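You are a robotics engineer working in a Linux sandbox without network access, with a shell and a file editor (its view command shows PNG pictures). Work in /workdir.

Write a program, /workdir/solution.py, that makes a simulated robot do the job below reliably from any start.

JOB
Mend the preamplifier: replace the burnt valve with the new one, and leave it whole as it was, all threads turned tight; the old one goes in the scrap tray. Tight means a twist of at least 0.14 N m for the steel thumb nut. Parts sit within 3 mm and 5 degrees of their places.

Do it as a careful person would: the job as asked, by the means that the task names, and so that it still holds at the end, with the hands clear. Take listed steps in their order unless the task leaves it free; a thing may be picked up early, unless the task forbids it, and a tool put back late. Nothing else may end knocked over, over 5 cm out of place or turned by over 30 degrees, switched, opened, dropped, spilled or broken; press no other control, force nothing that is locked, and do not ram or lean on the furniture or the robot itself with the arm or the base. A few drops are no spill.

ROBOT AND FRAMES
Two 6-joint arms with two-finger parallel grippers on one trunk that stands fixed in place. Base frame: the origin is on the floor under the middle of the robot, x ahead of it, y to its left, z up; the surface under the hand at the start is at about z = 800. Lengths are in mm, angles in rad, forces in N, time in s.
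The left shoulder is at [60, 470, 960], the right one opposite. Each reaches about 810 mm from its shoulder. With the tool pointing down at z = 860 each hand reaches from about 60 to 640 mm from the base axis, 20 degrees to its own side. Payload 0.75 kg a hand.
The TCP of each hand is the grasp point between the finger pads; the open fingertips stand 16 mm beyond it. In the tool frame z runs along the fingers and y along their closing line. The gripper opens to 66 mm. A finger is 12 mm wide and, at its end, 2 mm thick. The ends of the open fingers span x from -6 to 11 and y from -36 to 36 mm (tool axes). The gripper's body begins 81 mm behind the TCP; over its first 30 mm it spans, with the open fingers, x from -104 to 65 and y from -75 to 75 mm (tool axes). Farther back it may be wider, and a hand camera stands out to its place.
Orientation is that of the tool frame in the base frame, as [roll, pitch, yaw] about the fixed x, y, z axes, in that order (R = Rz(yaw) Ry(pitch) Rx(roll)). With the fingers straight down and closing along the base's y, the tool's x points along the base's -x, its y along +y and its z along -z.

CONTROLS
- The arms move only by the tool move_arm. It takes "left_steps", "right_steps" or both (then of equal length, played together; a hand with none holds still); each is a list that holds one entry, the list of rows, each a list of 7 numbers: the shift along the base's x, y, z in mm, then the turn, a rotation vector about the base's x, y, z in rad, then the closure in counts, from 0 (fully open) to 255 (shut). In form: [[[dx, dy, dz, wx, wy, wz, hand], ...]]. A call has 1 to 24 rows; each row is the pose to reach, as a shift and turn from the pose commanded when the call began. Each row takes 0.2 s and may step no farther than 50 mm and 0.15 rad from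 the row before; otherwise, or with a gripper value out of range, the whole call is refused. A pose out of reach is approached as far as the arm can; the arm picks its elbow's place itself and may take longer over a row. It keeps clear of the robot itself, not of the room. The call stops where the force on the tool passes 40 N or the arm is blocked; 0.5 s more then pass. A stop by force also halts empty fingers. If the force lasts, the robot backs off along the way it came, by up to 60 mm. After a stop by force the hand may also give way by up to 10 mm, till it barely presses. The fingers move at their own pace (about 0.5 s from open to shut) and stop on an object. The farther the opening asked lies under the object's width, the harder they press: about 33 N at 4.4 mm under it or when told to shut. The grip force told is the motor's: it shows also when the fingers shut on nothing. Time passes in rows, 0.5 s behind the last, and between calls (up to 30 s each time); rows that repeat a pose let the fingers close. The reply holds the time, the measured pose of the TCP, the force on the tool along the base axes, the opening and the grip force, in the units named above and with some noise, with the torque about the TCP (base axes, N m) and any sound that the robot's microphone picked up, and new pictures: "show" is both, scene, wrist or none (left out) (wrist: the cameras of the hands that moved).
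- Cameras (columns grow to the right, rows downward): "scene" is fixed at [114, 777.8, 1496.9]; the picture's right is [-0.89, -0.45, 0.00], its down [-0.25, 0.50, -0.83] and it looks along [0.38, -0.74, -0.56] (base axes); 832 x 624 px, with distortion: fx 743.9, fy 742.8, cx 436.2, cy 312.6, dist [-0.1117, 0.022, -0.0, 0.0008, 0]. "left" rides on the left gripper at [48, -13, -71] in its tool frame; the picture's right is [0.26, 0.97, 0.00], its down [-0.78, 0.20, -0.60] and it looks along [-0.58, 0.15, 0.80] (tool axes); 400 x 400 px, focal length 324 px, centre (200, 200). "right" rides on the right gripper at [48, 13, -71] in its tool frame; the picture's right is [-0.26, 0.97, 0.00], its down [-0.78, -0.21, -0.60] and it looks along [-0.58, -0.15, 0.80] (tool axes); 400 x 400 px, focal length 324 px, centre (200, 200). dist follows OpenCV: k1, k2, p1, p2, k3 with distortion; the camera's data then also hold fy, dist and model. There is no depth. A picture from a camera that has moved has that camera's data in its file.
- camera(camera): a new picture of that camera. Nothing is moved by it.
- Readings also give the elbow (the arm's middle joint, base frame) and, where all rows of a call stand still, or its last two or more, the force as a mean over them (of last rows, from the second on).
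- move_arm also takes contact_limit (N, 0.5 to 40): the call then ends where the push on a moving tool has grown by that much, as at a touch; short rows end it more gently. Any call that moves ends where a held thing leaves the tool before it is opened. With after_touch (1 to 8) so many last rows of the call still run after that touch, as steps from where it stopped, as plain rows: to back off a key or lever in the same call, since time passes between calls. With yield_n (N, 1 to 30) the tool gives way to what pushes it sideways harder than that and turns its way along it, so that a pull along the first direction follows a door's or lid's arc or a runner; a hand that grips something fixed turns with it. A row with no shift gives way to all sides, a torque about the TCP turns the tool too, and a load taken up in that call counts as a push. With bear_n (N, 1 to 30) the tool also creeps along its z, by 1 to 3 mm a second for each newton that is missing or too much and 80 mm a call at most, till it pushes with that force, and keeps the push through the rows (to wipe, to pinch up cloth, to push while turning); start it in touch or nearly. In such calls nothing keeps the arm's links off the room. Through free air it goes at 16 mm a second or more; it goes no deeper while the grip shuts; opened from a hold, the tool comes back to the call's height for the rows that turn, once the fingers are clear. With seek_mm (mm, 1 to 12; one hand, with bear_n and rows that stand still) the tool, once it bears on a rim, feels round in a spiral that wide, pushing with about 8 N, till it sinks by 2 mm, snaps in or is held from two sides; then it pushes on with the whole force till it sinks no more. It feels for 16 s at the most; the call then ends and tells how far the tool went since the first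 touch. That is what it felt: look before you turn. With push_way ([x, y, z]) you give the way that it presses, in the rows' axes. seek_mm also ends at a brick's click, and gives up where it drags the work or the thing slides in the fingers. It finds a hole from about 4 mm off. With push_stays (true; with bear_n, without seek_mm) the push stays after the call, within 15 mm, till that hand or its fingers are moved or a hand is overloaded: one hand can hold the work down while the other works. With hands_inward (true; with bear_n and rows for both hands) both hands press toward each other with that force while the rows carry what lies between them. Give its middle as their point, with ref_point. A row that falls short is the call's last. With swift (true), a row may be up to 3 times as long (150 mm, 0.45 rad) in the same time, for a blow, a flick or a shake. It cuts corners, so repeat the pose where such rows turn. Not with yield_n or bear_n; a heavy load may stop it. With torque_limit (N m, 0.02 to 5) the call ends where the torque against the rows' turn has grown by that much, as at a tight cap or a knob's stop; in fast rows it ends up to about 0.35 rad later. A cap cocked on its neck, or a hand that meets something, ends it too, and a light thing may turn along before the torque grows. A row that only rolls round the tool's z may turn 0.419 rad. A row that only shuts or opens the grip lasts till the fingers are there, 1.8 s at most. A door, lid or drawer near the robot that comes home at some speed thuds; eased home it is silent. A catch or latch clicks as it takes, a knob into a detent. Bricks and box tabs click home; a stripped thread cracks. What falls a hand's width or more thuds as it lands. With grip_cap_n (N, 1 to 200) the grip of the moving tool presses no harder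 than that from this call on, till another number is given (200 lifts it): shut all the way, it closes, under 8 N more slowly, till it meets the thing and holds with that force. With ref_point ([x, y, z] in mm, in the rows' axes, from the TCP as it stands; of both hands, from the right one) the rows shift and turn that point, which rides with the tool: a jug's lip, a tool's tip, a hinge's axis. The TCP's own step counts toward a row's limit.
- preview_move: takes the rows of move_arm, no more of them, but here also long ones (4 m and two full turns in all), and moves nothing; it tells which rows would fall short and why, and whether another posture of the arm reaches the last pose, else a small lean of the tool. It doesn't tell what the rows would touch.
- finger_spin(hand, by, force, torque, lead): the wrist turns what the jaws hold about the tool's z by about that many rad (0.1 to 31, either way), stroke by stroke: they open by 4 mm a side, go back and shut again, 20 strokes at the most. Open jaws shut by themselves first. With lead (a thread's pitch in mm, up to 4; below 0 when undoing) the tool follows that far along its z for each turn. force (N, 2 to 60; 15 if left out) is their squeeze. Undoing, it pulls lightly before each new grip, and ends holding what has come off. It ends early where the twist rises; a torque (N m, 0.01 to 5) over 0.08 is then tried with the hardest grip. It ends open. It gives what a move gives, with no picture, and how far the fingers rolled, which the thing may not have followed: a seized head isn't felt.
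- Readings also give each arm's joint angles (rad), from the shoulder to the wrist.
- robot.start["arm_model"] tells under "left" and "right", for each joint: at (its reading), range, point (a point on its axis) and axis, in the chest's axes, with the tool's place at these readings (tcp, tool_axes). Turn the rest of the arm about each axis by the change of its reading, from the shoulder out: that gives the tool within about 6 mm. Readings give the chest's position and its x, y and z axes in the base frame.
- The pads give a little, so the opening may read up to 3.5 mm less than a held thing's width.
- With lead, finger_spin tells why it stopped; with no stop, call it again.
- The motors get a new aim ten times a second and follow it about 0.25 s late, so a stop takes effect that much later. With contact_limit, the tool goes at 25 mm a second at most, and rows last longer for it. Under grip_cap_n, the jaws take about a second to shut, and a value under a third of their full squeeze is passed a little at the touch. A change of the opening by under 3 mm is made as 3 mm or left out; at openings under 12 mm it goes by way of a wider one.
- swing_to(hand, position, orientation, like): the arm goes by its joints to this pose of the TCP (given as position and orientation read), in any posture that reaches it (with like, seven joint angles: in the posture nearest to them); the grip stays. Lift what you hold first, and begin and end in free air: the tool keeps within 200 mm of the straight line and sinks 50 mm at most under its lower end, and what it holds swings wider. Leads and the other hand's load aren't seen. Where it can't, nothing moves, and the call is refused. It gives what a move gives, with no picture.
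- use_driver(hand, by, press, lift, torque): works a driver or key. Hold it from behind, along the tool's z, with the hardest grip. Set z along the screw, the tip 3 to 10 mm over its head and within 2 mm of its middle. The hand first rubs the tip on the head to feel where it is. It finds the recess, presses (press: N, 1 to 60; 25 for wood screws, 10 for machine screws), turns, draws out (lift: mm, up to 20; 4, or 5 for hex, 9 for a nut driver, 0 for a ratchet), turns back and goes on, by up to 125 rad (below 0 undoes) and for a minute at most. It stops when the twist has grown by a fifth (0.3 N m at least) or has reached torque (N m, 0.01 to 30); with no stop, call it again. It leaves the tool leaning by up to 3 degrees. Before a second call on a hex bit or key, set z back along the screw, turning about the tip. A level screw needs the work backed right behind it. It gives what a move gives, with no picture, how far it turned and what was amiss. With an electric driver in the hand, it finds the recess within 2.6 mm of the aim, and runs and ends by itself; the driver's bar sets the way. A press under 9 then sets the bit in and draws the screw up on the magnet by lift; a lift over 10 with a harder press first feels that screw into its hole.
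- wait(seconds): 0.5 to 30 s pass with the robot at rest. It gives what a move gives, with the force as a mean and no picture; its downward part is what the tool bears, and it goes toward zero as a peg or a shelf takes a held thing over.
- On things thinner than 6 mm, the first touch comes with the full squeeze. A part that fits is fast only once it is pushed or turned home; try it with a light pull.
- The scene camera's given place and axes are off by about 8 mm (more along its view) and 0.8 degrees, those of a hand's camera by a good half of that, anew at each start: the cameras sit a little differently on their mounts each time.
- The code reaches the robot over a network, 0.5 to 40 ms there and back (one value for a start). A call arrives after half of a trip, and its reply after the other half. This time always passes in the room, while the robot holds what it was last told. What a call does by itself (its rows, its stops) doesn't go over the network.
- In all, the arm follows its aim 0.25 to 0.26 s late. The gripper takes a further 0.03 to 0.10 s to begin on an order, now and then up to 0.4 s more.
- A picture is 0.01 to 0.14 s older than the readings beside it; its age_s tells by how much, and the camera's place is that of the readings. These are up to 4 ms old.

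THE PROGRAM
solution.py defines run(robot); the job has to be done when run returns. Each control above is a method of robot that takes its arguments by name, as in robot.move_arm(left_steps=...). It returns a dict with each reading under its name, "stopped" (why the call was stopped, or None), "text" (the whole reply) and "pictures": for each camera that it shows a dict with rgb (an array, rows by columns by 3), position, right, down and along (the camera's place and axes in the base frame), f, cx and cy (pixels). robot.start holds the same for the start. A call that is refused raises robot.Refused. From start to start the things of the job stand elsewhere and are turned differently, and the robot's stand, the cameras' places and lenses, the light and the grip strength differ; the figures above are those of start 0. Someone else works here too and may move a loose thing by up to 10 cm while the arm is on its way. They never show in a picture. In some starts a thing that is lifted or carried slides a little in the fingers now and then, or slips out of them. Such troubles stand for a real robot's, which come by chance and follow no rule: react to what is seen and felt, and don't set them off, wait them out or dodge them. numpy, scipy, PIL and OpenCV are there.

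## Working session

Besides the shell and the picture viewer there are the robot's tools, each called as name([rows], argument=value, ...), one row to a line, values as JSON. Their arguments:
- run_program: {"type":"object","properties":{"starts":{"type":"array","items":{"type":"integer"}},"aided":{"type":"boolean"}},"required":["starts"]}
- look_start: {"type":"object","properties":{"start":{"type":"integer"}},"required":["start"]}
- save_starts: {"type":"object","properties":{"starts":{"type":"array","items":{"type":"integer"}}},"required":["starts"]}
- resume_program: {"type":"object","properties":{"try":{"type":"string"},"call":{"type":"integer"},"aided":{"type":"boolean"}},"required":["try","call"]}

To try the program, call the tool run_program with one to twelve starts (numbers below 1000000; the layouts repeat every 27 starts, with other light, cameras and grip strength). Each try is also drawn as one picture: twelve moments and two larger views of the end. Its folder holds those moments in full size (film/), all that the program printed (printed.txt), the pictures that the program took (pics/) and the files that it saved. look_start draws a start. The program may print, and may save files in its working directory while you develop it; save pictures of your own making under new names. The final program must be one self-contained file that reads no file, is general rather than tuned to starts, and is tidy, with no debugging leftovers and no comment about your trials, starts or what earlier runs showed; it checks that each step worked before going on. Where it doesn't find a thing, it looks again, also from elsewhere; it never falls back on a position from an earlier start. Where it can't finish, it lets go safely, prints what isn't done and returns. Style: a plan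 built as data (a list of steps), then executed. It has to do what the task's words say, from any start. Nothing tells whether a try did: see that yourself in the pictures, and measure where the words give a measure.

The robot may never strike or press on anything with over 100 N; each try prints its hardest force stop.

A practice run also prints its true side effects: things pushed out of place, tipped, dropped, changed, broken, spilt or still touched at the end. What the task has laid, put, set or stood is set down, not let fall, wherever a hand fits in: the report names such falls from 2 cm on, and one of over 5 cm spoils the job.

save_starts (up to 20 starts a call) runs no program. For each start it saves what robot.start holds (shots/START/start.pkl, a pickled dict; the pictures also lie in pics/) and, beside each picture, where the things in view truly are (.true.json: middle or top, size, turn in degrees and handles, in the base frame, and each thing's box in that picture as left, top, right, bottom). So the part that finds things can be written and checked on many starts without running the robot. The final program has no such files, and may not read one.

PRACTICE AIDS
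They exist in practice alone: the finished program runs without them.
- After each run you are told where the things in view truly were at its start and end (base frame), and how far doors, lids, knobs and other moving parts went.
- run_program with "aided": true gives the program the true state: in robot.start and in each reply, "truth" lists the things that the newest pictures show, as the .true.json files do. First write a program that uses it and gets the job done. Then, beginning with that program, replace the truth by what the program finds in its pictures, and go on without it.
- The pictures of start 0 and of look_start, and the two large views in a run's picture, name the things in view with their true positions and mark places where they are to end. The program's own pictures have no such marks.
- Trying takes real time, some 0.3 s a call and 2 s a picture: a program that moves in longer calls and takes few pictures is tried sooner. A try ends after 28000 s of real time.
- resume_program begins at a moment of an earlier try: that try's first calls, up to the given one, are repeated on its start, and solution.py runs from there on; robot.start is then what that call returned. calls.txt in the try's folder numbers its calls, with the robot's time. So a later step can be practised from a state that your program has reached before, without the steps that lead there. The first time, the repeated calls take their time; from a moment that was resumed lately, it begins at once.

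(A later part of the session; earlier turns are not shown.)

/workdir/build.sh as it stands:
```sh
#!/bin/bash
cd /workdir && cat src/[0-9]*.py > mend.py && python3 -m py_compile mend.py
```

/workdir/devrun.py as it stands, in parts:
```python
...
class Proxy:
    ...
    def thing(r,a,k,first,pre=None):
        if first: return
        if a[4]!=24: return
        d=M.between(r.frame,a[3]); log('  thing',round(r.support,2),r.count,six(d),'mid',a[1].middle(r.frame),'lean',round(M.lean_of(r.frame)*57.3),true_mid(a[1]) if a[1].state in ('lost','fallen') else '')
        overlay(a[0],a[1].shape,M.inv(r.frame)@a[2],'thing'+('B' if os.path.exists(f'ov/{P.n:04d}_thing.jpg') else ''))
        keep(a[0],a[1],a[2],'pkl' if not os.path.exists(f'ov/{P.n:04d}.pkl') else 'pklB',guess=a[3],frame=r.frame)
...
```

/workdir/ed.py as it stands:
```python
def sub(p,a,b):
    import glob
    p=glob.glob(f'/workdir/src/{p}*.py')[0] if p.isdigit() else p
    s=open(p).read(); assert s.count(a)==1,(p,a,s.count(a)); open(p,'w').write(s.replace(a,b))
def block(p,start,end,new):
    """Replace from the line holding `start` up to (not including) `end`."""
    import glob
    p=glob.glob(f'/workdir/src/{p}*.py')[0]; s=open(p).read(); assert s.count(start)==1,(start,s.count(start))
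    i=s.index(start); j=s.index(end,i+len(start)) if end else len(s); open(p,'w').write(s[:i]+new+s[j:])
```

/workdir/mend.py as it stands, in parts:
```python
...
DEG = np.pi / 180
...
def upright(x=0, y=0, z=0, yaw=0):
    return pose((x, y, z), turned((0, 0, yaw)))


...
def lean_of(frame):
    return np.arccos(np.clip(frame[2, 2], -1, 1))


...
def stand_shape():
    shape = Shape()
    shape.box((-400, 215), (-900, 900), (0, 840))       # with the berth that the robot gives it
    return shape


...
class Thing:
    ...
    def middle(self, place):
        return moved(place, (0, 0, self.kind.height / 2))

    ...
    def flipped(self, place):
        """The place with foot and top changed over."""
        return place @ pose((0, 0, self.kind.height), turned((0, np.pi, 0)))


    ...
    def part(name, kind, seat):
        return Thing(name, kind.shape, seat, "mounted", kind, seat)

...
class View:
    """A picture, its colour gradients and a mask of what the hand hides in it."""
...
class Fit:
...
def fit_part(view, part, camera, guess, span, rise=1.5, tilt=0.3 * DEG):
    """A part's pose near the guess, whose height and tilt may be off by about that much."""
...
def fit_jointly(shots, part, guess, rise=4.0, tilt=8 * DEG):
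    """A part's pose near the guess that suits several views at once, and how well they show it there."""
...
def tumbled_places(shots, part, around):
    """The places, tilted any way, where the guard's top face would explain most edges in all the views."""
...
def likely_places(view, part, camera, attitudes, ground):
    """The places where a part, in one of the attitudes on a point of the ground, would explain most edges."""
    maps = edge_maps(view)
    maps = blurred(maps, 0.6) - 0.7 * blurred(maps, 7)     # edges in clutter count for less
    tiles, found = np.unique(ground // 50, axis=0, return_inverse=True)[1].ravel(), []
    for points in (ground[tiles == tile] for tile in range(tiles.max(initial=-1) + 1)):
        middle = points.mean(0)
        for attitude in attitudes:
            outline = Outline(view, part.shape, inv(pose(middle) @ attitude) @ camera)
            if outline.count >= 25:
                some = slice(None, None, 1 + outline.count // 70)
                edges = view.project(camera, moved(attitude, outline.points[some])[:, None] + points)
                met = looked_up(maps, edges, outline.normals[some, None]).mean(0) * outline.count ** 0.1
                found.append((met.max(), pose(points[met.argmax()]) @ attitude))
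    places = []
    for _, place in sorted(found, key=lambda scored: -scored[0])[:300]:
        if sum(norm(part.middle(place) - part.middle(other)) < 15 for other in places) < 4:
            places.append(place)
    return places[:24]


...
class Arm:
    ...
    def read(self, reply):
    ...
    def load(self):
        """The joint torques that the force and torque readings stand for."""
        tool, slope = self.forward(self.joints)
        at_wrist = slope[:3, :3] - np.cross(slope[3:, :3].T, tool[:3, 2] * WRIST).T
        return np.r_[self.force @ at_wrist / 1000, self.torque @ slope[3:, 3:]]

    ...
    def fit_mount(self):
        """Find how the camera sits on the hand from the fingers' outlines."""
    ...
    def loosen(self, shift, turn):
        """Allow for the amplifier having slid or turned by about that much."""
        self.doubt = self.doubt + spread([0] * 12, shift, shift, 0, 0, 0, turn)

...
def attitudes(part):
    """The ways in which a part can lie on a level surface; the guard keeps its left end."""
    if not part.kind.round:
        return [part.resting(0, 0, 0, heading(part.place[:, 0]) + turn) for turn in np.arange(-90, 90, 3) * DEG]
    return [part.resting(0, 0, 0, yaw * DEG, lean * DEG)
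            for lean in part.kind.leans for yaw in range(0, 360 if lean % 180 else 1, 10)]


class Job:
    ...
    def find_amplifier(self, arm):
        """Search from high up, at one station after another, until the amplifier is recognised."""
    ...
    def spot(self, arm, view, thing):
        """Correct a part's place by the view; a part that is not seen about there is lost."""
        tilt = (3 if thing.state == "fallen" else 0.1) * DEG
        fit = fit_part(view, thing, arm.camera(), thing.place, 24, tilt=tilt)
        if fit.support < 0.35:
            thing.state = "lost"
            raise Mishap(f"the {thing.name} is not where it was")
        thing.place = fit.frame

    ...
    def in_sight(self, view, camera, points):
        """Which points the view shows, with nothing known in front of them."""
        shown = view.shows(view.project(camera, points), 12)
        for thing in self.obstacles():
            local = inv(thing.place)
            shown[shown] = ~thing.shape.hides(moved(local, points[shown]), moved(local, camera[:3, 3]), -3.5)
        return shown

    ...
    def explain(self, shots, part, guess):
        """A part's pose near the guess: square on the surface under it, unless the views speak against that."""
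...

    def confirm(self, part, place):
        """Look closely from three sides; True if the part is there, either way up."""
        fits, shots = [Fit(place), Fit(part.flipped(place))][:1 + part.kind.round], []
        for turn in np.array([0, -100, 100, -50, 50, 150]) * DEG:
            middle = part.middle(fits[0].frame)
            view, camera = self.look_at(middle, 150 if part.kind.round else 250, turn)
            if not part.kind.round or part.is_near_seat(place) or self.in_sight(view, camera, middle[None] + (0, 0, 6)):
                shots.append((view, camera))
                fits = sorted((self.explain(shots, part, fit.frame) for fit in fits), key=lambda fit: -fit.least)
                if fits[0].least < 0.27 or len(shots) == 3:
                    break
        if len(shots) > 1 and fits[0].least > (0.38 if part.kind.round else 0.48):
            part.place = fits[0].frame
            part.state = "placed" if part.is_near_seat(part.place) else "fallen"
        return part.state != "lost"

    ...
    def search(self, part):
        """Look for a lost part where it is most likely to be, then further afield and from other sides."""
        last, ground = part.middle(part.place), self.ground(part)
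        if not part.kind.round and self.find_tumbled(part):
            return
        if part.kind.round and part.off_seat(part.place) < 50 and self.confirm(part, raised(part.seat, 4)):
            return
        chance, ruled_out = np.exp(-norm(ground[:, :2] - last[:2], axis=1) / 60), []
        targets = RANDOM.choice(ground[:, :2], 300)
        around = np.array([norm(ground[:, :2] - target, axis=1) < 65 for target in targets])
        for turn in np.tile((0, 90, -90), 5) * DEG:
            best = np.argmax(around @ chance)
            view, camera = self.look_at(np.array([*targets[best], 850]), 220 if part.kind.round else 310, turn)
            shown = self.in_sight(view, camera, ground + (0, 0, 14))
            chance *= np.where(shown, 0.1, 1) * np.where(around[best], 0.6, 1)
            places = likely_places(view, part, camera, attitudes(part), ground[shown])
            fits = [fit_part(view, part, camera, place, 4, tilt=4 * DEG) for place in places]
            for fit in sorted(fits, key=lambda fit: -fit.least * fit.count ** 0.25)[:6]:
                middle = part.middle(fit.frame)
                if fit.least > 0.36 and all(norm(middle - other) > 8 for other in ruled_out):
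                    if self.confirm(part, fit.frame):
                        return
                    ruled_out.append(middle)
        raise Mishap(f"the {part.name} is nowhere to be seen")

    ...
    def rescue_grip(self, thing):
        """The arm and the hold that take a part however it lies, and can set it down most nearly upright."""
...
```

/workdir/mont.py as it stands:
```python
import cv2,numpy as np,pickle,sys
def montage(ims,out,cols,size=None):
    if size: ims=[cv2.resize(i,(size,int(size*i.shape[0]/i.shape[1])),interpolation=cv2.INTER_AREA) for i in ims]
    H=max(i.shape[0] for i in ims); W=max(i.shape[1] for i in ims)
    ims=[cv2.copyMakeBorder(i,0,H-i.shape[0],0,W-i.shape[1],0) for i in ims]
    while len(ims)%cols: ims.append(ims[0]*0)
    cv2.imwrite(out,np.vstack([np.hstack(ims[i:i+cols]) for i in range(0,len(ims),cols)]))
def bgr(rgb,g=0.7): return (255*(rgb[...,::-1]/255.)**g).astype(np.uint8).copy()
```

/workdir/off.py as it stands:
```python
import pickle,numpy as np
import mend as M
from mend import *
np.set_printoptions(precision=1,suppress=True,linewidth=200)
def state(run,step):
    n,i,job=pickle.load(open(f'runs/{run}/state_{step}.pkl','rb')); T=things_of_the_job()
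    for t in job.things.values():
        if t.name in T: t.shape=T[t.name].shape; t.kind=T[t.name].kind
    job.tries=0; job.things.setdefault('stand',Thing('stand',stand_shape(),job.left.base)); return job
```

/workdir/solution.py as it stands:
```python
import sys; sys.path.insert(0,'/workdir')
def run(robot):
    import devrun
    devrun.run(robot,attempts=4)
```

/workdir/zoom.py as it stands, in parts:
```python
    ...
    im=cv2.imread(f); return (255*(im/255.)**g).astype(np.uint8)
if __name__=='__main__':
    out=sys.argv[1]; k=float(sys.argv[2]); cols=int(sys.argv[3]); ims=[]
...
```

```bash
cd /workdir; cat > t92.py <<'E'
import json,glob,pickle,cv2,numpy as np,types
import mend as M
from mend import *
np.set_printoptions(precision=1,suppress=True,linewidth=200)
R='runs/063_start159/pics/'
def pic(n,side='left'):
    d=json.load(open(f'{R}{n:03d}_{side}.json')); d['rgb']=cv2.imread(f'{R}{n:03d}_{side}.png')[...,::-1]; return d
class Rob:
    start=pickle.load(open('shots/159/start.pkl','rb')); queue=[]
    def camera(s,camera): return {'pictures':{camera:pic(s.queue.pop(0))}}
r=Rob(); job=Job(r); a=job.left
def grip(o): a.width=np.array(float(o))
a.grip=grip; r.queue[:]=[2,4,6]; a.fit_mount()
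r.queue[:]=[15]; job.find_amplifier(a)
def look(n,wide=False,w=66):
    r.queue[:]=[n]; a.width=np.array(float(w))
    try: v=job.look(a,wide,strict=False)
    except Mishap as e: print(n,e)
    return v,a.camera()
for n in (18,21,25): look(n,True)
for n in (43,46,61,75,91,115): look(n,w=31 if n>43 else 66)
job.things['left nut'].state='lost'
for n in (127,129,149,169,187): look(n,w=31 if n>127 else 66)
job.things['right nut'].state='lost'
for n in (221,223): look(n)
job.things['guard'].state='lost'
for n in (242,244): look(n,w=44 if n>242 else 66)
job.things['guard'].state='mounted';job.things['left nut'].state='mounted'
a.loosen(3,DEG)
look(565,w=31); look(573,True)
print(a.offsets/DEG)
nut=job.things['right nut']
pickle.dump((job,[look(n) for n in (568,575,578,580,583)],[look(n) for n in (671,673,676)]),open('/tmp/t92.pkl','wb')) if 0 else None
S=[look(n) for n in (568,575,578,580,583,671,673,676)]
for (v,c) in S:
    f=fit_part(v,nut,c,upright(-55,316,815),90,rise=.1); print(nut.middle(f.frame),round(f.support,2),round(f.least,2),f.count)
for sh in (S[2:5],S[5:]):
  for k in (1,2,3):
    for g in (upright(-55,316,815),nut.flipped(upright(-55,316,815))):
        g=fit_part(S[1][0],nut,S[1][1],g,90,rise=.1).frame
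        f=fit_jointly(sh[:k],nut,g); e=job.explain(sh[:k],nut,g); print(k,nut.middle(f.frame),f.frame[:3,2].round(2).tolist(),round(f.least,2),'|',nut.middle(e.frame),round(e.least,2))
E
python3 t92.py
```

```text
[-0.1 -0.   0.7  2.1 -3.  -1.6]
[-47.7 315.7 822. ] 0.69 0.61 99
[-47.6 316.  822. ] 0.67 0.47 100
[-48.  315.8 822. ] 0.73 0.69 98
[-45.8 315.6 822. ] 0.67 0.62 99
[-46.9 315.1 822. ] 0.69 0.61 98
[-46.5 316.2 822. ] 0.64 0.6 98
[-45.6 315.8 822. ] 0.6 0.55 99
[-46.7 315.2 822. ] 0.7 0.63 98
1 [-48.7 315.6 825.1] [-0.04, -0.03, 1.0] 0.82 | [-48.7 315.6 825.1] 0.72
1 [-47.3 316.4 824.2] [0.18, 0.12, -0.98] 0.69 | [-47.3 316.4 824.2] 0.59
2 [-45.8 315.9 823.5] [-0.0, 0.07, 1.0] 0.48 | [-45.8 315.7 822. ] 0.66
2 [-45.5 316.  820.8] [0.02, 0.1, -0.99] 0.32 | [-45.7 315.7 822. ] 0.28
3 [-47.2 316.3 820.8] [0.01, -0.11, 0.99] 0.48 | [-46.8 315.3 822. ] 0.65
3 [-46.6 315.9 823.3] [0.01, 0.15, -0.99] 0.34 | [-46.9 315.5 822. ] 0.33
1 [-47.6 316.  825.3] [-0.03, -0.03, 1.0] 0.77 | [-47.6 316.  825.3] 0.67
1 [-46.2 316.5 825.4] [0.16, 0.06, -0.99] 0.54 | [-46.2 316.5 825.4] 0.44
2 [-45.9 315.9 821.9] [-0.02, 0.02, 1.0] 0.58 | [-46.  316.1 822. ] 0.57
2 [-44.7 316.5 822.2] [0.12, 0.07, -0.99] 0.32 | [-45.6 316.  822. ] 0.31
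3 [-46.1 316.1 821.5] [-0.02, -0.04, 1.0] 0.56 | [-46.1 316.  822. ] 0.59
3 [-47.2 316.9 822.6] [-0.09, 0.11, -0.99] 0.35 | [-46.6 316.2 822. ] 0.32
```

```bash
cd /workdir; sed -i '/^for (v,c) in S:/,$d' t92.py; cat >> t92.py <<'E'
nut.place=upright(-62,315,815); nut.state='lost'; job.things['stand']=Thing('stand',stand_shape(),job.left.base); job.things['new valve'].state='mounted'
ground=job.ground(nut)
view,camera=S[1]
shown=job.in_sight(view,camera,ground+(0,0,14))
places=likely_places(view,nut,camera,attitudes(nut),ground[shown])
fits=[fit_part(view,nut,camera,p,4,tilt=4*DEG) for p in places]
for f in sorted(fits,key=lambda fit:-fit.least*fit.count**.25)[:6]: print(nut.middle(f.frame),f.frame[:3,2].round(2).tolist(),round(f.least,2),f.count)
for f in sorted(fits,key=lambda fit:-fit.least*fit.count**.25)[:3]:
    fs=[Fit(f.frame),Fit(nut.flipped(f.frame))]
    for k in (1,2,3):
        fs=sorted((job.explain(S[2:2+k],nut,x.frame) for x in fs),key=lambda f:-f.least); print('   ',k,[(nut.middle(x.frame).round(1).tolist(),x.frame[:3,2].round(2).tolist(),round(x.least,2)) for x in fs])
E
python3 t92.py
```

```text
[-0.1 -0.   0.7  2.1 -3.  -1.6]
[-43.8 318.8 825. ] [-0.63, -0.36, 0.69] 0.56 100
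[-48.4 316.1 822.1] [-0.01, -0.0, 1.0] 0.55 100
[-42.9 316.6 825. ] [-0.72, -0.13, 0.69] 0.51 100
[-43.1 317.7 825. ] [-0.69, -0.25, 0.68] 0.49 100
[124.4 351.7 825. ] [0.64, -0.36, 0.68] 0.21 97
[124.6 352.1 825. ] [0.64, -0.36, 0.68] 0.21 97
    1 [([-43.7, 318.2, 824.9], [-0.64, -0.35, 0.68], np.float64(0.44)), ([-49.5, 314.8, 826.0], [0.89, 0.45, 0.0], np.float64(0.17))]
    2 [([-44.5, 316.9, 824.9], [-0.68, -0.28, 0.68], np.float64(0.41)), ([-50.7, 314.2, 826.0], [0.89, 0.46, -0.0], np.float64(0.21))]
    3 [([-45.5, 316.4, 824.9], [-0.71, -0.18, 0.68], np.float64(0.28)), ([-50.7, 314.2, 826.0], [0.89, 0.45, -0.0], np.float64(0.23))]
    1 [([-48.8, 315.6, 825.2], [-0.04, -0.03, 1.0], np.float64(0.72)), ([-47.3, 316.4, 824.5], [0.18, 0.11, -0.98], np.float64(0.59))]
    2 [([-45.8, 315.7, 822.0], [-0.0, 0.0, 1.0], np.float64(0.65)), ([-48.1, 316.1, 827.3], [0.22, 0.14, -0.97], np.float64(0.34))]
    3 [([-46.8, 315.3, 822.0], [0.0, -0.0, 1.0], np.float64(0.65)), ([-47.2, 315.7, 822.0], [0.0, 0.0, -1.0], np.float64(0.33))]
    1 [([-43.1, 316.6, 824.9], [-0.72, -0.13, 0.68], np.float64(0.48)), ([-48.0, 315.8, 822.0], [0.0, -0.0, -1.0], np.float64(0.33))]
    2 [([-44.4, 316.5, 824.9], [-0.71, -0.18, 0.68], np.float64(0.4)), ([-47.3, 316.4, 824.2], [0.18, 0.11, -0.98], np.float64(0.29))]
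    3 [([-45.7, 316.0, 820.5], [0.24, 0.03, -0.97], np.float64(0.35)), ([-45.4, 316.5, 824.9], [-0.72, -0.15, 0.68], np.float64(0.27))]
```

```bash
cd /workdir; python3 - <<'E'
from ed import *
sub('30','''        if sum(norm(part.middle(place) - part.middle(other)) < 15 for other in places) < 4:
            places.append(place)
    return places[:24]''','''        alike = [other for other in places if abs(lean_of(place) - lean_of(other)) < 0.1]
        if sum(norm(part.middle(place) - part.middle(other)) < 15 for other in alike) < 3:
            places.append(place)
    return places[:36]''')
sub('50','''        fit = fit_part(view, thing, arm.camera(), thing.place, 24, tilt=tilt)
        if fit.support < 0.35:''','''        fit = fit_part(view, thing, arm.camera(), thing.place, 24, tilt=tilt)
        if fit.support < 0.5:
            fit = max(fit, fit_part(view, thing, arm.camera(), thing.place, 60, tilt=tilt), key=Fit.merit)
        if fit.support < 0.35:''')
sub('50','''    def confirm(self, part, place):
        """Look closely from three sides; True if the part is there, either way up."""
        fits, shots = [Fit(place), Fit(part.flipped(place))][:1 + part.kind.round], []
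''','''    def confirm(self, part, place, *others):
        """Look closely from three sides; True if the part is at one of these places, either way up."""
        fits, shots = [Fit(guess) for guess in (place, *others)], []
        fits += [Fit(part.flipped(fit.frame)) for fit in fits if part.kind.round]
''')
sub('50','''key=lambda fit: -fit.least)
                if fits[0].least < 0.27''','''key=lambda fit: -fit.least)[:4]
                if fits[0].least < 0.27''')
sub('50','''            for fit in sorted(fits, key=lambda fit: -fit.least * fit.count ** 0.25)[:6]:
                middle = part.middle(fit.frame)
                if fit.least > 0.36 and all(norm(middle - other) > 8 for other in ruled_out):
                    if self.confirm(part, fit.frame):
                        return
''','''            fits.sort(key=lambda fit: -fit.least * fit.count ** 0.25)
            for fit in fits[:8]:
                middle = part.middle(fit.frame)
                if fit.least > 0.36 and all(norm(middle - other) > 8 for other in ruled_out):
                    nearby = [other.frame for other in fits if norm(part.middle(other.frame) - middle) < 12]
                    if self.confirm(part, *nearby[:6]):
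                        return
''')
E
./build.sh; python3 t92.py | head -8
for s in 116 119; do ls runs/062_start$s/pics | grep png | tail -400 | awk '{printf "%s ",substr($0,1,5)}' | tail -c 300; echo; done; sed -n '/STEP 202/,$p' runs/062_start116/trace.txt | cut -c1-170 | head -30;  sed -n '/STEP 202/,$p' runs/062_start119/trace.txt | cut -c1-170 | head -20; ls runs/062_start119/ov | awk '$0>"0442" && $0<"0453"' | tr '\n' ' '
```

```text
[-0.1 -0.   0.7  2.1 -3.  -1.6]
[-43.8 318.8 825. ] [-0.63, -0.36, 0.69] 0.56 100
[-48.4 316.1 822.1] [-0.01, -0.0, 1.0] 0.55 100
[-42.9 316.6 825. ] [-0.72, -0.13, 0.69] 0.51 100
[-43.1 317.7 825. ] [-0.69, -0.25, 0.68] 0.49 100
[-48.  312.2 826. ] [0.17, 0.99, 0.0] 0.41 108
[-47.4 316.3 822. ] [0.0, 0.01, -1.0] 0.35 115
    1 [([-43.7, 318.2, 824.9], [-0.64, -0.35, 0.68], np.float64(0.44)), ([-49.5, 314.8, 826.0], [0.89, 0.45, 0.0], np.float64(0.17))]
250_l 252_l 255_l 258_l 260_l 263_l 267_l 269_l 277_l 286_l 288_l 290_l 299_l 301_l 315_l 317_l 332_l 339_l 341_l 343_l 358_l 361_l 363_l 366_l 368_l 371_l 374_l 377_l 379_l 388_l 396_l 398_l 400_l 412_l 414_l 428_l 430_l 440_l 447_l 449_l 451_l 464_l 467_l 469_l 472_l 474_l 476_l 480_l 485_l 490_l 
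528_l 530_l 532_l 536_r 539_l 541_l 545_l 551_l 553_l 555_l 558_l 561_l 563_l 566_l 568_l 571_l 574_l 576_l 578_l 580_l 584_l 586_l 588_l 590_l 593_r 597_l 601_r 606_l 608_l 612_r 614_r 619_r 623_l 625_l 628_l 630_l 632_l 636_l 638_l 640_l 643_l 645_l 647_l 651_l 653_l 655_l 658_l 660_l 662_l 666_r 
 417   675 STEP 202 lost guard
 419   680   sight left 0.62 555 [-0.1  0.   0.1 -0.  -0.  -0. ] at [ -51.8   32.7 1100.7]
 421   684   sight left 0.63 485 [-0.4 -0.2  0.1 -0.  -0.   0. ] at [ -35.6  -27.6 1097.4]
 424   692   sight left 0.66 401 [ 0.9  0.   0.1 -0.  -0.  -0. ] at [  -0.5   68.2 1099.9]
 424   692   joint    3 0.77 mid [ -8.4  63.5 921.7] z [-0.92, 0.08, 0.38] [([-8.0, 64.0, 922.0], 67)]
 424   692   joint    3 0.77 mid [ -8.4  63.5 921.7] z [-0.92, 0.08, 0.38] [([-8.0, 64.0, 922.0], 67)]
 424   692   joint    3 0.77 mid [ -8.4  63.5 921.7] z [-0.92, 0.08, 0.38] [([-8.0, 64.0, 922.0], 67)]
 424   692   joint    3 0.77 mid [ -8.4  63.5 921.8] z [-0.92, 0.08, 0.38] [([-8.0, 64.0, 922.0], 67)]
 426   707   sight left 0.6 501 [-0.5  0.1  0.  -0.   0.  -0. ] at [ -47.2   76.  1102.3]
 426   707   joint    1 0.72 mid [ -7.8  63.5 920.7] z [-0.92, 0.08, 0.39] [([-8.0, 64.0, 922.0], 67)]
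 428   712   sight left 0.56 468 [ 0.8 -0.2  0.1 -0.  -0.  -0. ] at [   9.2  102.  1100.1]
 428   712   joint    2 0.67 mid [ -8.4  63.3 921.9] z [-0.92, 0.08, 0.38] [([-8.0, 64.0, 922.0], 67)]
 431   723   sight left 0.59 260 [-0.3  0.   0.   0.   0.   0. ] at [ -11.1   25.6 1101.3]
 431   723   joint    3 0.72 mid [ -8.3  63.3 921.9] z [-0.92, 0.08, 0.38] [([-8.0, 64.0, 922.0], 67)]
 431   723 MISHAP no hand can get at the guard
 436   731   sight left 0.62 563 [-0.1  0.2 -0.3  0.   0.   0.1] at [ -33.2   -0.6 1071.7]
 436   731 MISHAP no hand can get at the guard
 441   737   sight left 0.6 559 [-0.2  0.3 -0.  -0.   0.  -0. ] at [ -33.4   -0.5 1069.7]
 441   737 MISHAP no hand can get at the guard
 445   745 RESULT guard in 22 lost at [ -1.  13. 990.] true [([-8.0, 64.0, 922.0], 67)] FAILED 28 -> [([-8.0, 64.0, 922.0], 67)]
 443   714 STEP 202 lost guard
 445   717   sight left 0.64 443 [-0.5 -0.1 -0.1  0.   0.  -0. ] at [ -46.3   92.9 1090. ]
 447   722   sight left 0.6 369 [ 0.5 -0.1  0.2 -0.  -0.  -0. ] at [ -33.8   34.6 1088.4]
 450   730   sight left 0.57 606 [ 0.   0.9  0.2 -0.  -0.   0.1] at [   7.2  126.1 1090.5]
 450   730   joint    3 0.27 mid [  3.8  30.4 913.5] z [0.54, -0.06, 0.84] [([8.0, 32.0, 921.0], 53)]
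 450   730   joint    3 0.27 mid [  3.8  30.6 913.6] z [0.54, -0.06, 0.84] [([8.0, 32.0, 921.0], 53)]
 450   730   joint    3 0.27 mid [  3.8  30.6 913.6] z [0.54, -0.06, 0.84] [([8.0, 32.0, 921.0], 53)]
 450   730   joint    3 0.27 mid [  3.8  30.8 913.4] z [0.54, -0.06, 0.84] [([8.0, 32.0, 921.0], 53)]
 452   744   sight left 0.65 481 [-0.7 -0.2 -0.2  0.   0.  -0. ] at [ -72.8   94.8 1079.5]
 452   744   likely 6.7 [([95.0, -159.0, 824.0], 0)] [([8.0, 32.0, 921.0], 53)]
 454   756   sight left 0.58 299 [ 1.1 -0.1  0.  -0.  -0.  -0. ] at [  22.6   15.2 1077.7]
 454   756   likely 5.9 [([10.0, 26.0, 868.0], 0)] [([8.0, 32.0, 921.0], 53)]
 457   773   sight left 0.62 335 [-0.   0.3 -0.2  0.   0.  -0. ] at [  -7.4   -8.7 1074. ]
 457   773   likely 5.8 [([10.0, -36.0, 868.0], 0)] [([8.0, 32.0, 921.0], 53)]
 459   784   sight left 0.66 537 [-1.   0.1 -0.5  0.   0.   0. ] at [-167.   178.1 1078.7]
 459   784   likely 8.2 [([100.0, 39.0, 918.0], 0)] [([8.0, 32.0, 921.0], 53)]
 461   798   sight left 0.55 308 [ 0.9 -0.1  0.1 -0.  -0.  -0. ] at [  14.1  -25.1 1075. ]
 461   798   likely 6.0 [([15.0, 36.0, 868.0], 0)] [([8.0, 32.0, 921.0], 53)]
 464   814   sight left 0.54 247 [-0.3  0.3 -0.1  0.   0.  -0. ] at [ -93.4   64.2 1079.9]
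 464   814   likely 4.2 [([-20.0, 6.0, 868.0], 0)] [([8.0, 32.0, 921.0], 53)]
0443.amp 0443_amp.jpg 0445.amp 0445_amp.jpg 0447.amp 0447_amp.jpg 0450.amp 0450.joint 0450_amp.jpg 0452.amp 0452.search 0452_amp.jpg 
```

```bash
cd /workdir; python3 -c "
from mont import *
L=['062_start116/pics/%s_left'%n for n in (464,467,469)]
ims=[cv2.imread('runs/%s.png'%l) for l in L]
ims+=[bgr(pickle.load(open('runs/062_start119/ov/%04d.amp'%n,'rb'))['pic']['rgb'],1) for n in (445,447,450)]
montage([bgr(i[...,::-1],.7) for i in ims],'v/a.png',3,380)"
```

```text
(no output)
```

View /workdir/v/a.png

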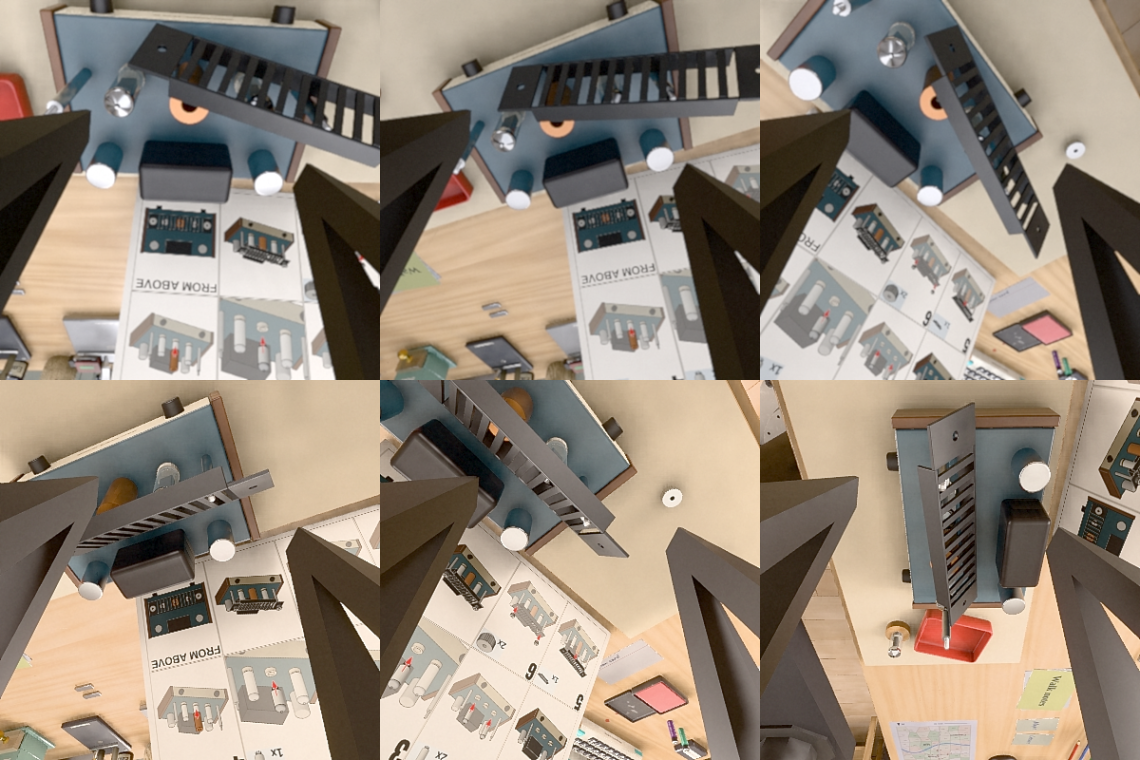

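```bash
cd /workdir; sed -n '/RESULT guard in 4 /,$p' runs/062_start118/trace.txt | cut -c1-190 | grep -v "sight\|joint"; sed -n '/RESULT guard out 15/,/STEP 102/p' runs/062_start118/trace.txt | cut -c1-190 | grep -v "sight\|joint\|trim"
```

```text
 580   968 RESULT guard in 4 lost at [  3. 249. 951.] true [([0.0, 250.0, 823.0], 0)] OK 36 -> [([1.0, 249.0, 823.0], 0)]
 582   969   thing 0.9 211 [-0.   0.  -0.1 -0.   0.  -0. ] mid [  2.7 249.6 822.6] lean 0 
 584   971   thing 0.9 215 [ 0.1 -0.1  0.1 -0.   0.  -0. ] mid [  2.8 249.5 822.6] lean 0 
 585   972   trim [-2.2 -0.9 -1.1 -0.2 -0.1  0.4] -> [-0.3  1.  -1.1  0.1 -0.3  0.5] 1 True
 587   974   trim [-1.7  0.1  1.6 -0.1  0.2  0.1] -> [-0.9 -0.1 -1.2 -0.1  0.1  0.1] 1 True
 588   975   take guard left pinch [  2.1 249.4 824.7] yaw -89 tilt 0 [-3.8  0.8 -0.6] 65.9 [([393.0, 365.0, 823.0], -90.0, 0)]
 589   977   shut guard left pinch [  1.8 249.  824.7] yaw -89 tilt 0 [-2.8  0.5  0. ] 51.1 
 590   978    ! stopped in row 4 (left hand): the held thing left the tool; the commanded pose is now the measured one
 590   978 MISHAP stopped in row 4 (left hand): the held thing left the tool; the commanded pose is now the measured one
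 612  1046   thing 0.91 214 [ 0.4 -0.6 -0.8 -0.1  0.4 -0.1] mid [  0.8 249.3 822.7] lean 0 [([-1.0, 249.0, 823.0], 0)]
 614  1047   thing 0.93 215 [ 0.2  0.  -0.1 -0.2 -0.2  0. ] mid [  1.  249.4 822.7] lean 0 [([-1.0, 249.0, 823.0], 0)]
 615  1048   trim [-3.3 -1.3 -3.4  0.1  0.5  0.1] -> [ 0.5  0.1  0.2 -0.1 -0.4  0.4] 1 True
 618  1052   trim [-1.7 -0.4  1.9 -0.2 -0.2 -0.1] -> [ 0.9 -0.2  0.6 -0.1 -0.2 -0. ] 2 True
 619  1053   take guard left pinch [  2.2 249.1 826.7] yaw -89 tilt 0 [ 3.6 -1.2  0.1] 65.9 [([391.0, 365.0, 823.0], -89.0, 0)]
 620  1054   shut guard left pinch [  2.  249.2 826.7] yaw -89 tilt 0 [ 3.3 -1.2  1.7] 51.1 
 621  1056   lift guard left pinch [  2.  249.9 849.1] yaw -89 tilt 0 [-0.5 -0.3 -9.6] 51.1 
 624  1063   slide 0.94 [-1.8  0.1 -0.  -0.   0.3  0.1] err (array([0.1, 1.9, 1.1]), 1)
 626  1064   slide 0.86 [ 0.5 -0.  -0.8 -0.  -0.4  0.1] err (array([0. , 0. , 1.1]), 0)
 627  1066   hover guard left pinch [  0.3  -0.8 955.2] yaw -90 tilt 0 [ 1.5 -2.1  4.1] 51.1 
 628  1067   trim [ 0.4  0.7  4.1 -0.   0.1  0.3] -> [-0.1 -0.6  3.9 -0.   0.  -0.1] 1 True
 629  1069   land 5.9 [0.3 0.3 8.5] [-5.3  5.6 -1.5]
 630  1070   pull -9 [  0.4   0.2 938.6] [ 6.1 -5.3  6.5] 51.1 lifting -3.5
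 631  1071   pull -9 [  0.6   0.1 937.2] [-1.1  1.1 10.4] 51.1 lifting -11.1
 631  1071   touch -13.8 [ -1.9   0.5 -13.8  -0.7   1.2  -0. ] seat [0.5 1.9]
 631  1071   enter guard left pinch [  0.6   0.1 937.2] yaw -90 tilt 1 [-1.1  1.1 10.4] 51.1 
 631  1071   settle guard left pinch [  0.6   0.1 937.2] yaw -90 tilt 1 [-1.1  1.1 10.4] 51.1 
 634  1074   release guard left pinch [  0.4  -0.3 963. ] yaw -90 tilt 1 [ 1.9 -0.6 -6.9] 65.9 
 639  1079   trim [-1.  -1.1 -1.6  0.2 -0.   0. ] -> [ 0.3  0.6 -0.1 -0.  -0.1  0.2] 1 True
 642  1082   trim [-0.3  0.3  1.5  0.1 -0.1 -0. ] -> [-0.1 -0.1 -0.5  0.1 -0.  -0.1] 2 True
 643  1083   take guard left pinch [ -0.1  -0.2 936.5] yaw -90 tilt 0 [-0.9  2.2  0.4] 65.9 [([387.0, 117.0, 933.0], -91.0, 0)]
 644  1084   shut guard left pinch [  0.3  -0.  936.5] yaw -90 tilt 0 [-3.8  3.9 -0.3] 51.1 
 645  1086   lift guard left pinch [  0.4   0.5 961.1] yaw -90 tilt 0 [ 7.8 -7.9 -2.6] 51.1 
 648  1093   slide 0.85 [-0.9  0.  -0.7 -0.  -0.4  0.1] err (array([-1.4,  1.4,  0.6]), 0)
 651  1097   trim [ 1.7 -0.9  0.8  0.1 -0.3 -0. ] -> [-1.3  0.8 -1.2  0.1  0.3 -0. ] 2 False
 655  1102   release guard left pinch [  4.3 249.7 852.4] yaw -90 tilt 1 [-0.3  0.1 -8. ] 65.9 
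 656  1102   thing 0.92 214 [-1.2 -1.4 -0.8 -0.   0.   0.1] mid [  3.3 248.7 822.7] lean 0 
 656  1102   set_down guard left pinch [  3.3 248.4 852.5] yaw -90 tilt 1 [-0.3  0.1 -8. ] 65.9 [([393.0, 364.0, 823.0], -90.0, 0)]
 342   586 RESULT guard out 15 lost at [  3. 244. 991.] true [([8.0, 218.0, 838.0], 11)] OK 36 -> [([2.0, 249.0, 823.0], 0)]
 344   588   thing 0.9 209 [ 0.1 -0.1  0.2 -0.   0.   0. ] mid [  3.7 249.4 822.5] lean 0 
 346   589   thing 0.9 214 [ 0.1  0.1  0.1 -0.   0.  -0. ] mid [  3.8 249.5 822.6] lean 0 
 352   596   take guard left pinch [  4.4 249.5 826.4] yaw -90 tilt 0 [ 0.7 -0.5 -1.9] 65.9 [([394.0, 365.0, 823.0], -91.0, 0)]
 353   598   shut guard left pinch [  4.9 249.6 826.5] yaw -90 tilt 0 [ 4.3 -1.2  0. ] 51.1 
 354   599   lift guard left pinch [  4.  250.2 848.7] yaw -90 tilt 0 [ 0.3  0.  -8.8] 51.1 
 357   606   slide 0.90 [-1.3  0.  -0.7 -0.  -0.4 -0.1] err (array([0.3, 1.7, 1.8]), 1)
 359   608   slide 0.86 [-0.  0.  0. -0.  0. -0.] err (array([0.3, 0.5, 1.8]), 1)
 360   610   hover guard left pinch [  0.5   0.1 956.1] yaw -90 tilt 1 [ 1.6 -1.3  4.5] 51.1 
 363   614   land 5.8 [-0.7 -0.1 12.6] [-5.3  6.3  2.5]
 364   614   pull -9 [ -0.8  -0.4 944.6] [0.4 1.8 4.9] 51.1 lifting -5.4
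 365   616   pull -9 [ -0.6  -0.2 943.6] [ 6.9 -6.6 15.9] 51.1 lifting -12.3
 365   616   touch -7.1 [-1.3 -0.7 -7.1 -0.7  1.1 -0.5] seat [-0.7  1.3]
 365   616   enter guard left pinch [ -0.6  -0.2 943.6] yaw -90 tilt 2 [ 6.9 -6.6 15.9] 51.1 
 366   616   pull -9 [ -0.6  -0.2 943.6] [-3.6  2.9  9.4] 51.1 lifting -11.4
 367   617   pull -9 [ -0.6  -0.1 943.6] [-2.2  3.6 10.2] 51.1 lifting -12.0
 368   618   pull -9 [ -0.6  -0.1 943.6] [-2.4  2.1  9.6] 51.1 lifting -11.0
 368   618 MISHAP the guard catches on the way down
 373   627   slide 0.79 [ 0.7 -0.1  1.   0.  -5.5 -0.1] err (array([-2.1, -0.5,  1.8]), 5)
 376   636   slide 0.86 [ 0.3  0.  -0.8  0.  -0.4 -0. ] err (array([1.4, 1.1, 1.1]), 0)
 378   638   slide 0.84 [-0.8  0.1  1.2  0.   0.5  0. ] err (array([0.6, 1.2, 2. ]), 0)
 379   639   hover guard left pinch [ -1.2  -2.4 955. ] yaw -90 tilt 6 [ 0.5 -0.8  3.1] 51.1 
 381   642   land 5.1 [ 0.2 -1.  13.6] [-9.2  9.4  1.5]
 382   643   pull -9 [  0.4  -3.2 950.1] [ 6.3 -7.2 17.2] 51.1 lifting -13.9
 382   643   touch 0.9 [ 1.   0.4  0.9 -0.2  0.3 -0. ] seat [ 0.4 -1. ]
 386   648   land 5.7 [ 0.   1.2 11.4] [-4.4  5.4  2. ]
 387   649   pull -9 [  0.   -0.2 943.3] [ 5.8 -6.  12.2] 51.1 lifting -9.5
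 388   650   pull -9 [  0.1  -0.2 943.3] [ 1.4 -2.9 12.9] 51.1 lifting -12.3
 388   650   touch -5.9 [-1.6 -0.4 -5.9 -0.9  1.3  0.2] seat [-0.1  2.3]
 388   650   enter guard left pinch [  0.1  -0.2 943.3] yaw -90 tilt 7 [ 1.4 -2.9 12.9] 51.1 
 389   651   pull -9 [  0.1  -0.2 943.3] [ 1.2 -1.8 12.9] 51.1 lifting -12.7
 390   652   pull -9 [  0.   -0.1 943.3] [ 1.2 -2.5 15.1] 51.1 lifting -14.8
 391   653   pull -9 [  0.   -0.1 943.3] [ 1.8 -2.3 13.6] 51.1 lifting -13.1
 391   653 MISHAP the guard catches on the way down
 396   661   slide 0.84 [ 0.2  0.  -0.7 -0.   2.8  0. ] err (array([-2. , -0. ,  0.7]), 2)
 399   670   slide 0.87 [-0.4  0.1  0.4 -0.   0.2  0.1] err (array([1.2, 1.4, 1.6]), 0)
 401   672   slide 0.86 [-0.2  0.   0.2 -0.   0.1  0.1] err (array([0.6, 1.1, 1.1]), 0)
 402   674   hover guard left pinch [ -0.1  -0.4 955.7] yaw -90 tilt 3 [ 2.1 -1.1  3.9] 51.1 
 405   678   land 6.3 [ 0.2  0.3 10.3] [-2.9  3.4  1. ]
 406   678   pull -9 [  0.2  -0.1 938.8] [ 2.  -3.1  6.8] 51.1 lifting -5.6
 407   680   pull -9 [  0.2  -0.1 936.3] [ 4.4 -3.2 12.3] 51.1 lifting -10.7
 408   681   pull -9 [  0.3  -0.2 936.3] [-5.8  6.7  9.9] 51.1 lifting -13.6
 408   681   touch -13.1 [ -2.    0.2 -13.1  -1.3   1.7   0. ] seat [0.2 2. ]
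 408   681   enter guard left pinch [  0.3  -0.2 936.3] yaw -90 tilt 5 [-5.8  6.7  9.9] 51.1 
 408   681   settle guard left pinch [  0.3  -0.2 936.3] yaw -90 tilt 5 [-5.8  6.7  9.9] 51.1 
 411   684   release guard left pinch [  0.1   0.  963.5] yaw -90 tilt 5 [ 0.4 -0.9 -7.1] 65.9 
 421   694   take guard left pinch [ -0.2   0.5 936.8] yaw -90 tilt 0 [ 1.5 -1.1  1.8] 65.9 [([387.0, 117.0, 933.0], -91.0, 0)]
 422   695   shut guard left pinch [  0.7   0.2 936.9] yaw -90 tilt 0 [-1.9  2.9 -0.3] 51.1 
 423   696   lift guard left pinch [  0.1   0.9 959.9] yaw -90 tilt 0 [ 1.2 -0.9 -8.1] 51.1 
 426   704   slide 0.87 [-0.5  0.  -0.7 -0.  -0.4 -0. ] err (array([-1.8,  1.6,  0.2]), 1)
 432   712   release guard left pinch [  4.8 250.6 851.1] yaw -90 tilt 0 [ 0.6 -0.1 -7.8] 65.9 
 433   712   thing 0.92 215 [-1.3 -1.3 -0.8 -0.   0.   0.1] mid [  3.8 248.9 822.7] lean 0 
 433   712   set_down guard left pinch [  3.5 249.2 851.6] yaw -90 tilt 1 [ 0.6 -0.1 -7.8] 65.9 [([394.0, 365.0, 823.0], -90.0, 0)]
 433   712 STEP 102 trial guard
```

```bash
cd /workdir; ls runs/062_start118; cat runs/062_start118/printed.txt; for s in 110 114 115 117 120; do echo $s; grep -E "RESULT|heard|stopped" runs/062_start$s/trace.txt | cut -c1-140; done; grep -E "heard" runs/062_start118/trace.txt | cut -c1-140
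```

```text
calls.txt
film
film.png
follow.pkl
ov
pics
printed.txt
send.pkl
solution.py
state_0.pkl
state_1.pkl
state_100.pkl
state_101.pkl
state_102.pkl
state_103.pkl
state_2.pkl
state_200.pkl
state_201.pkl
state_202.pkl
state_203.pkl
state_3.pkl
state_99.pkl
trace.txt
put_on guard: the guard catches on the way down
put_on guard: the guard catches on the way down
put_on guard: stopped in row 4 (left hand): the held thing left the tool; the commanded pose is now the measured one
DONE
calls 656 time 1102.2 real 1324
110
 252   447 RESULT guard out 0 lost at [ -3.  -2. 983.] true [([-1.0, 1.0, 933.0], 0)] OK 36 -> [([5.0, 249.0, 823.0], 0)]
 351   614 RESULT guard out 15 lost at [  5. 246. 989.] true [([3.0, 220.0, 837.0], 11)] OK 33 -> [([5.0, 248.0, 823.0], 0)]
 453   774 RESULT guard in 2 lost at [  6. 248. 916.] true [([4.0, 249.0, 823.0], 0)] OK 35 -> [([4.0, 247.0, 823.0], 0)]
 565  1000 RESULT guard out 2 lost at [ -3.  -1. 995.] true [([-130.0, 9.0, 823.0], 0)] OK 45 -> [([4.0, 247.0, 823.0], 0)]
114
 214   350    ! heard: thud
 255   436 RESULT guard in 5 lost at [  6. 249. 956.] true [([5.0, 251.0, 823.0], 0)] OK 36 -> [([5.0, 250.0, 823.0], 0)]
 361   598 RESULT guard in 4 lost at [  3. 250. 950.] true [([-2.0, 251.0, 823.0], 0)] OK 34 -> [([4.0, 251.0, 823.0], 0)]
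 428   677    ! stopped in row 4 (left hand): the held thing left the tool; the commanded pose is now the measured one
 428   677 MISHAP stopped in row 4 (left hand): the held thing left the tool; the commanded pose is now the measured one
 467   760 RESULT guard out None lost at [  5. 251. 848.] true [([4.0, 252.0, 823.0], 0)] OK 34 -> [([5.0, 250.0, 823.0], 0)]
 566   918 RESULT guard in 23 lost at [ -0.   3. 992.] true [([1.0, 39.0, 939.0], 10)] OK 35 -> [([4.0, 252.0, 823.0], 0)]
115
 257   469 RESULT guard out 6 lost at [  0.  50. 991.] true [([-134.0, 28.0, 823.0], 0)] OK 38 -> [([6.0, 249.0, 823.0], 0)]
 363   639 RESULT guard out 1 lost at [  0.  -1. 994.] true [([0.0, 0.0, 933.0], 0)] OK 35 -> [([6.0, 246.0, 823.0], 0)]
 429   724    ! heard: thud
 468   810 RESULT guard out 14 lost at [  3. 235. 992.] true [([-6.0, 208.0, 838.0], 12)] OK 34 -> [([6.0, 248.0, 823.0], 0)]
 567   972 RESULT guard out 6 lost at [  0.  51. 993.] true [([-0.0, 12.0, 947.0], 0)] OK 34 -> [([6.0, 248.0, 823.0], 0)]
117
 222   358    ! heard: thud
 263   445 RESULT guard out 23 lost at [  4. 249. 932.] true [([7.0, 248.0, 823.0], 0)] OK 35 -> [([6.0, 249.0, 823.0], 0)]
 325   526    ! heard: thud
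 367   616 RESULT guard out 14 lost at [  3. 237. 990.] true [([-2.0, 205.0, 839.0], 12)] OK 36 -> [([7.0, 250.0, 823.0], 0)]
 426   687    ! heard: thud
 426   687    ! stopped in row 7 (left hand): the held thing left the tool; the commanded pose is now the measured one
 426   687 MISHAP stopped in row 7 (left hand): the held thing left the tool; the commanded pose is now the measured one
 473   780 RESULT guard out 11 lost at [  4. 250. 955.] true [([4.0, 250.0, 823.0], 0)] OK 41 -> [([6.0, 250.0, 823.0], 0)]
 595   974 RESULT guard out 0 lost at [  0.   1. 984.] true [([-1.0, 0.0, 947.0], 44)] OK 37 -> [([8.0, 251.0, 823.0], 0)]
120
 205   337    ! heard: thud
 245   422 RESULT guard in 11 lost at [  1. 247. 989.] true [([-0.0, 251.0, 823.0], 0)] OK 35 -> [([4.0, 250.0, 823.0], 0)]
 344   589 RESULT guard out 11 lost at [  6. 177. 992.] true [([17.0, 172.0, 851.0], 21)] OK 33 -> [([5.0, 250.0, 823.0], 0)]
 441   749 RESULT guard in 25 lost at [ -0.   1. 990.] true [([-0.0, 8.0, 947.0], 0)] OK 36 -> [([4.0, 251.0, 823.0], 0)]
 539   910 RESULT guard in 33 lost at [ -1.   1. 990.] true [([0.0, 0.0, 933.0], 0)] OK 35 -> [([3.0, 251.0, 823.0], 0)]
 203   332    ! heard: thud
 446   728    ! heard: thud
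```

```bash
cd /workdir; printf 'def run(robot):\n    pass\n' > solution.py; sed -n '578,592p' runs/062_start118/calls.txt
```

```text
578 966.2 s move_arm
579 967.6 s move_arm
580 967.6 s camera
581 969.1 s move_arm
582 969.1 s camera
583 970.7 s move_arm
584 970.7 s camera
585 972.0 s move_arm
586 973.1 s move_arm
587 974.3 s move_arm
588 975.2 s move_arm
589 976.6 s move_arm
590 978.5 s move_arm
591 979.4 s move_arm
592 980.3 s move_arm
```

resume_program(try="062_start118", call=580)

```text
start 118: the program ran to its end; ended at 968 s after 0 calls; force stops 0; side effects: valve guard was dropped, not set down; picture: runs/066_start118/film.png
truly, at the start (base frame, mm): valve guard middle [390.0, 115.0, 933.0], turned -90.0 degrees; tall valve middle [390.0, 165.0, 898.0], turned -90.0 degrees; tall valve middle [390.0, 65.0, 898.0], turned -90.0 degrees; new valve middle [310.0, -95.0, 846.0], turned 90.0 degrees; screening can middle [390.0, 115.0, 891.0], turned -90.0 degrees; steel thumb nut middle [390.0, 205.0, 949.0], turned -90.0 degrees; steel thumb nut middle [390.0, 25.0, 949.0], turned -90.0 degrees; burnt valve middle [390.0, 115.0, 889.0], turned -90.0 degrees; scrap tray top [440.0, -105.0, 819.0], turned 90.0 degrees; preamplifier chassis middle [414.0, 115.0, 884.0], turned -90.0 degrees; repair board middle [380.0, 145.0, 813.0], turned -90.0 degrees; scrap tray middle [440.0, -105.0, 828.0], turned 90.0 degrees; preamplifier leaflet middle [643.0, 260.0, 933.0], turned -89.0 degrees
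truly, at the end (base frame, mm): valve guard middle [393.0, 365.0, 823.0], turned -90.0 degrees; tall valve middle [388.0, 166.0, 898.0], turned -91.0 degrees; new valve middle [310.0, -95.0, 846.0], turned 90.0 degrees; steel thumb nut middle [328.0, 299.0, 822.0], turned 52.0 degrees; steel thumb nut middle [331.0, 430.0, 822.0], turned -113.0 degrees; repair board middle [380.0, 145.0, 813.0], turned -90.0 degrees; preamplifier chassis middle [412.0, 116.0, 884.0], turned -91.0 degrees; preamplifier leaflet middle [643.0, 260.0, 933.0], turned -89.0 degrees; loan card middle [580.0, 550.0, 801.0], turned -180.0 degrees; map sheet middle [350.0, -580.0, 800.0], its own corners [[455.0, -431.0, 800.0], [245.0, -431.0, 800.0], [245.0, -728.0, 800.0], [455.0, -728.0, 800.0]], 100% lying open; rubber stamp middle [720.0, 560.0, 839.0], turned 90.0 degrees; ink pad middle [620.0, 680.0, 808.0], turned -90.0 degrees; box tag middle [600.0, -460.0, 800.0], turned -86.0 degrees
```

```bash
cd /workdir; cp mend.py solution.py; cat > t93.py <<'E'
from off import *
import glob,time
def load(run,n):
    d=pickle.load(open(f'runs/{run}/ov/{n:04d}.amp','rb')); v=View(d['pic']); v.hidden=np.unpackbits(d['hidden'])[:160000].reshape(400,400); return v,d['cam']
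cases=[]
for tr in sorted(glob.glob('runs/*/trace.txt')):
    L=open(tr).read().split('\n'); run=tr.split('/')[1]
    for i,l in enumerate(L):
        if 'lost guard' in l and 'STEP' in l:
            ns=[int(x.split()[0]) for x in L[i+1:i+8] if ' sight ' in x][:3]; j=[x for x in L[i+1:i+12] if ' joint ' in x]
            if len(ns)==3 and j and '[([' in j[0]:
                try: cases.append((run,int(l.split()[3]),ns,eval(j[0][j[0].index('[(['):])[0]))
                except Exception: pass
if __name__=='__main__':
  import sys
  for run,step,ns,(mid,tilt) in cases:
    if tilt<int(sys.argv[1]): continue
    try: job=state(run,step); shots=[load(run,n) for n in ns]
    except Exception as e: continue
    g=job.things['guard']; out=[]; t=time.time()
    for rep in range(2):
        fit=job.tumbled_fit(shots,g,g.place[:2,3]) if hasattr(job,'tumbled_fit') else max([fit_jointly(shots,g,p) for p in tumbled_places(shots,g,g.place[:2,3])[:4]],key=lambda f:f.least)
        out.append((round(fit.least,2),round(norm(g.middle(fit.frame)-mid)),round(lean_of(fit.frame)/DEG)))
    g.place=fit.frame; g.state='fallen'
    try: arm,hold=job.rescue_grip(g); r=(arm.side,round(180-lean_of(g.place@inv(hold))/DEG),round(180-lean_of(hold)/DEG))
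    except Mishap: r='NO GRIP'
    print(run,step,mid,tilt,[tuple(map(float,o)) for o in out],r,round(time.time()-t),flush=True)
E
python3 t93.py 15; python3 -c "
import t93; print(len(t93.cases), sorted(c[3][1] for c in t93.cases))"
```

```text
062_start116 202 [-8.0, 64.0, 922.0] 67 [(0.77, 1.0, 67.0), (0.77, 1.0, 67.0)] NO GRIP 12
062_start117 203 [-1.0, 0.0, 947.0] 44 [(0.93, 1.0, 43.0), (0.93, 1.0, 43.0)] ('left', 45, 16) 12
062_start119 202 [8.0, 32.0, 921.0] 53 [(0.86, 0.0, 53.0), (0.28, 9.0, 33.0)] ('left', 39, 31) 13
062_start120 201 [17.0, 172.0, 851.0] 21 [(0.84, 1.0, 21.0), (0.84, 1.0, 21.0)] ('left', 22, 1) 11
23 [0, 0, 0, 0, 0, 0, 0, 0, 0, 0, 0, 0, 0, 10, 11, 11, 12, 12, 12, 21, 44, 53, 67]
```

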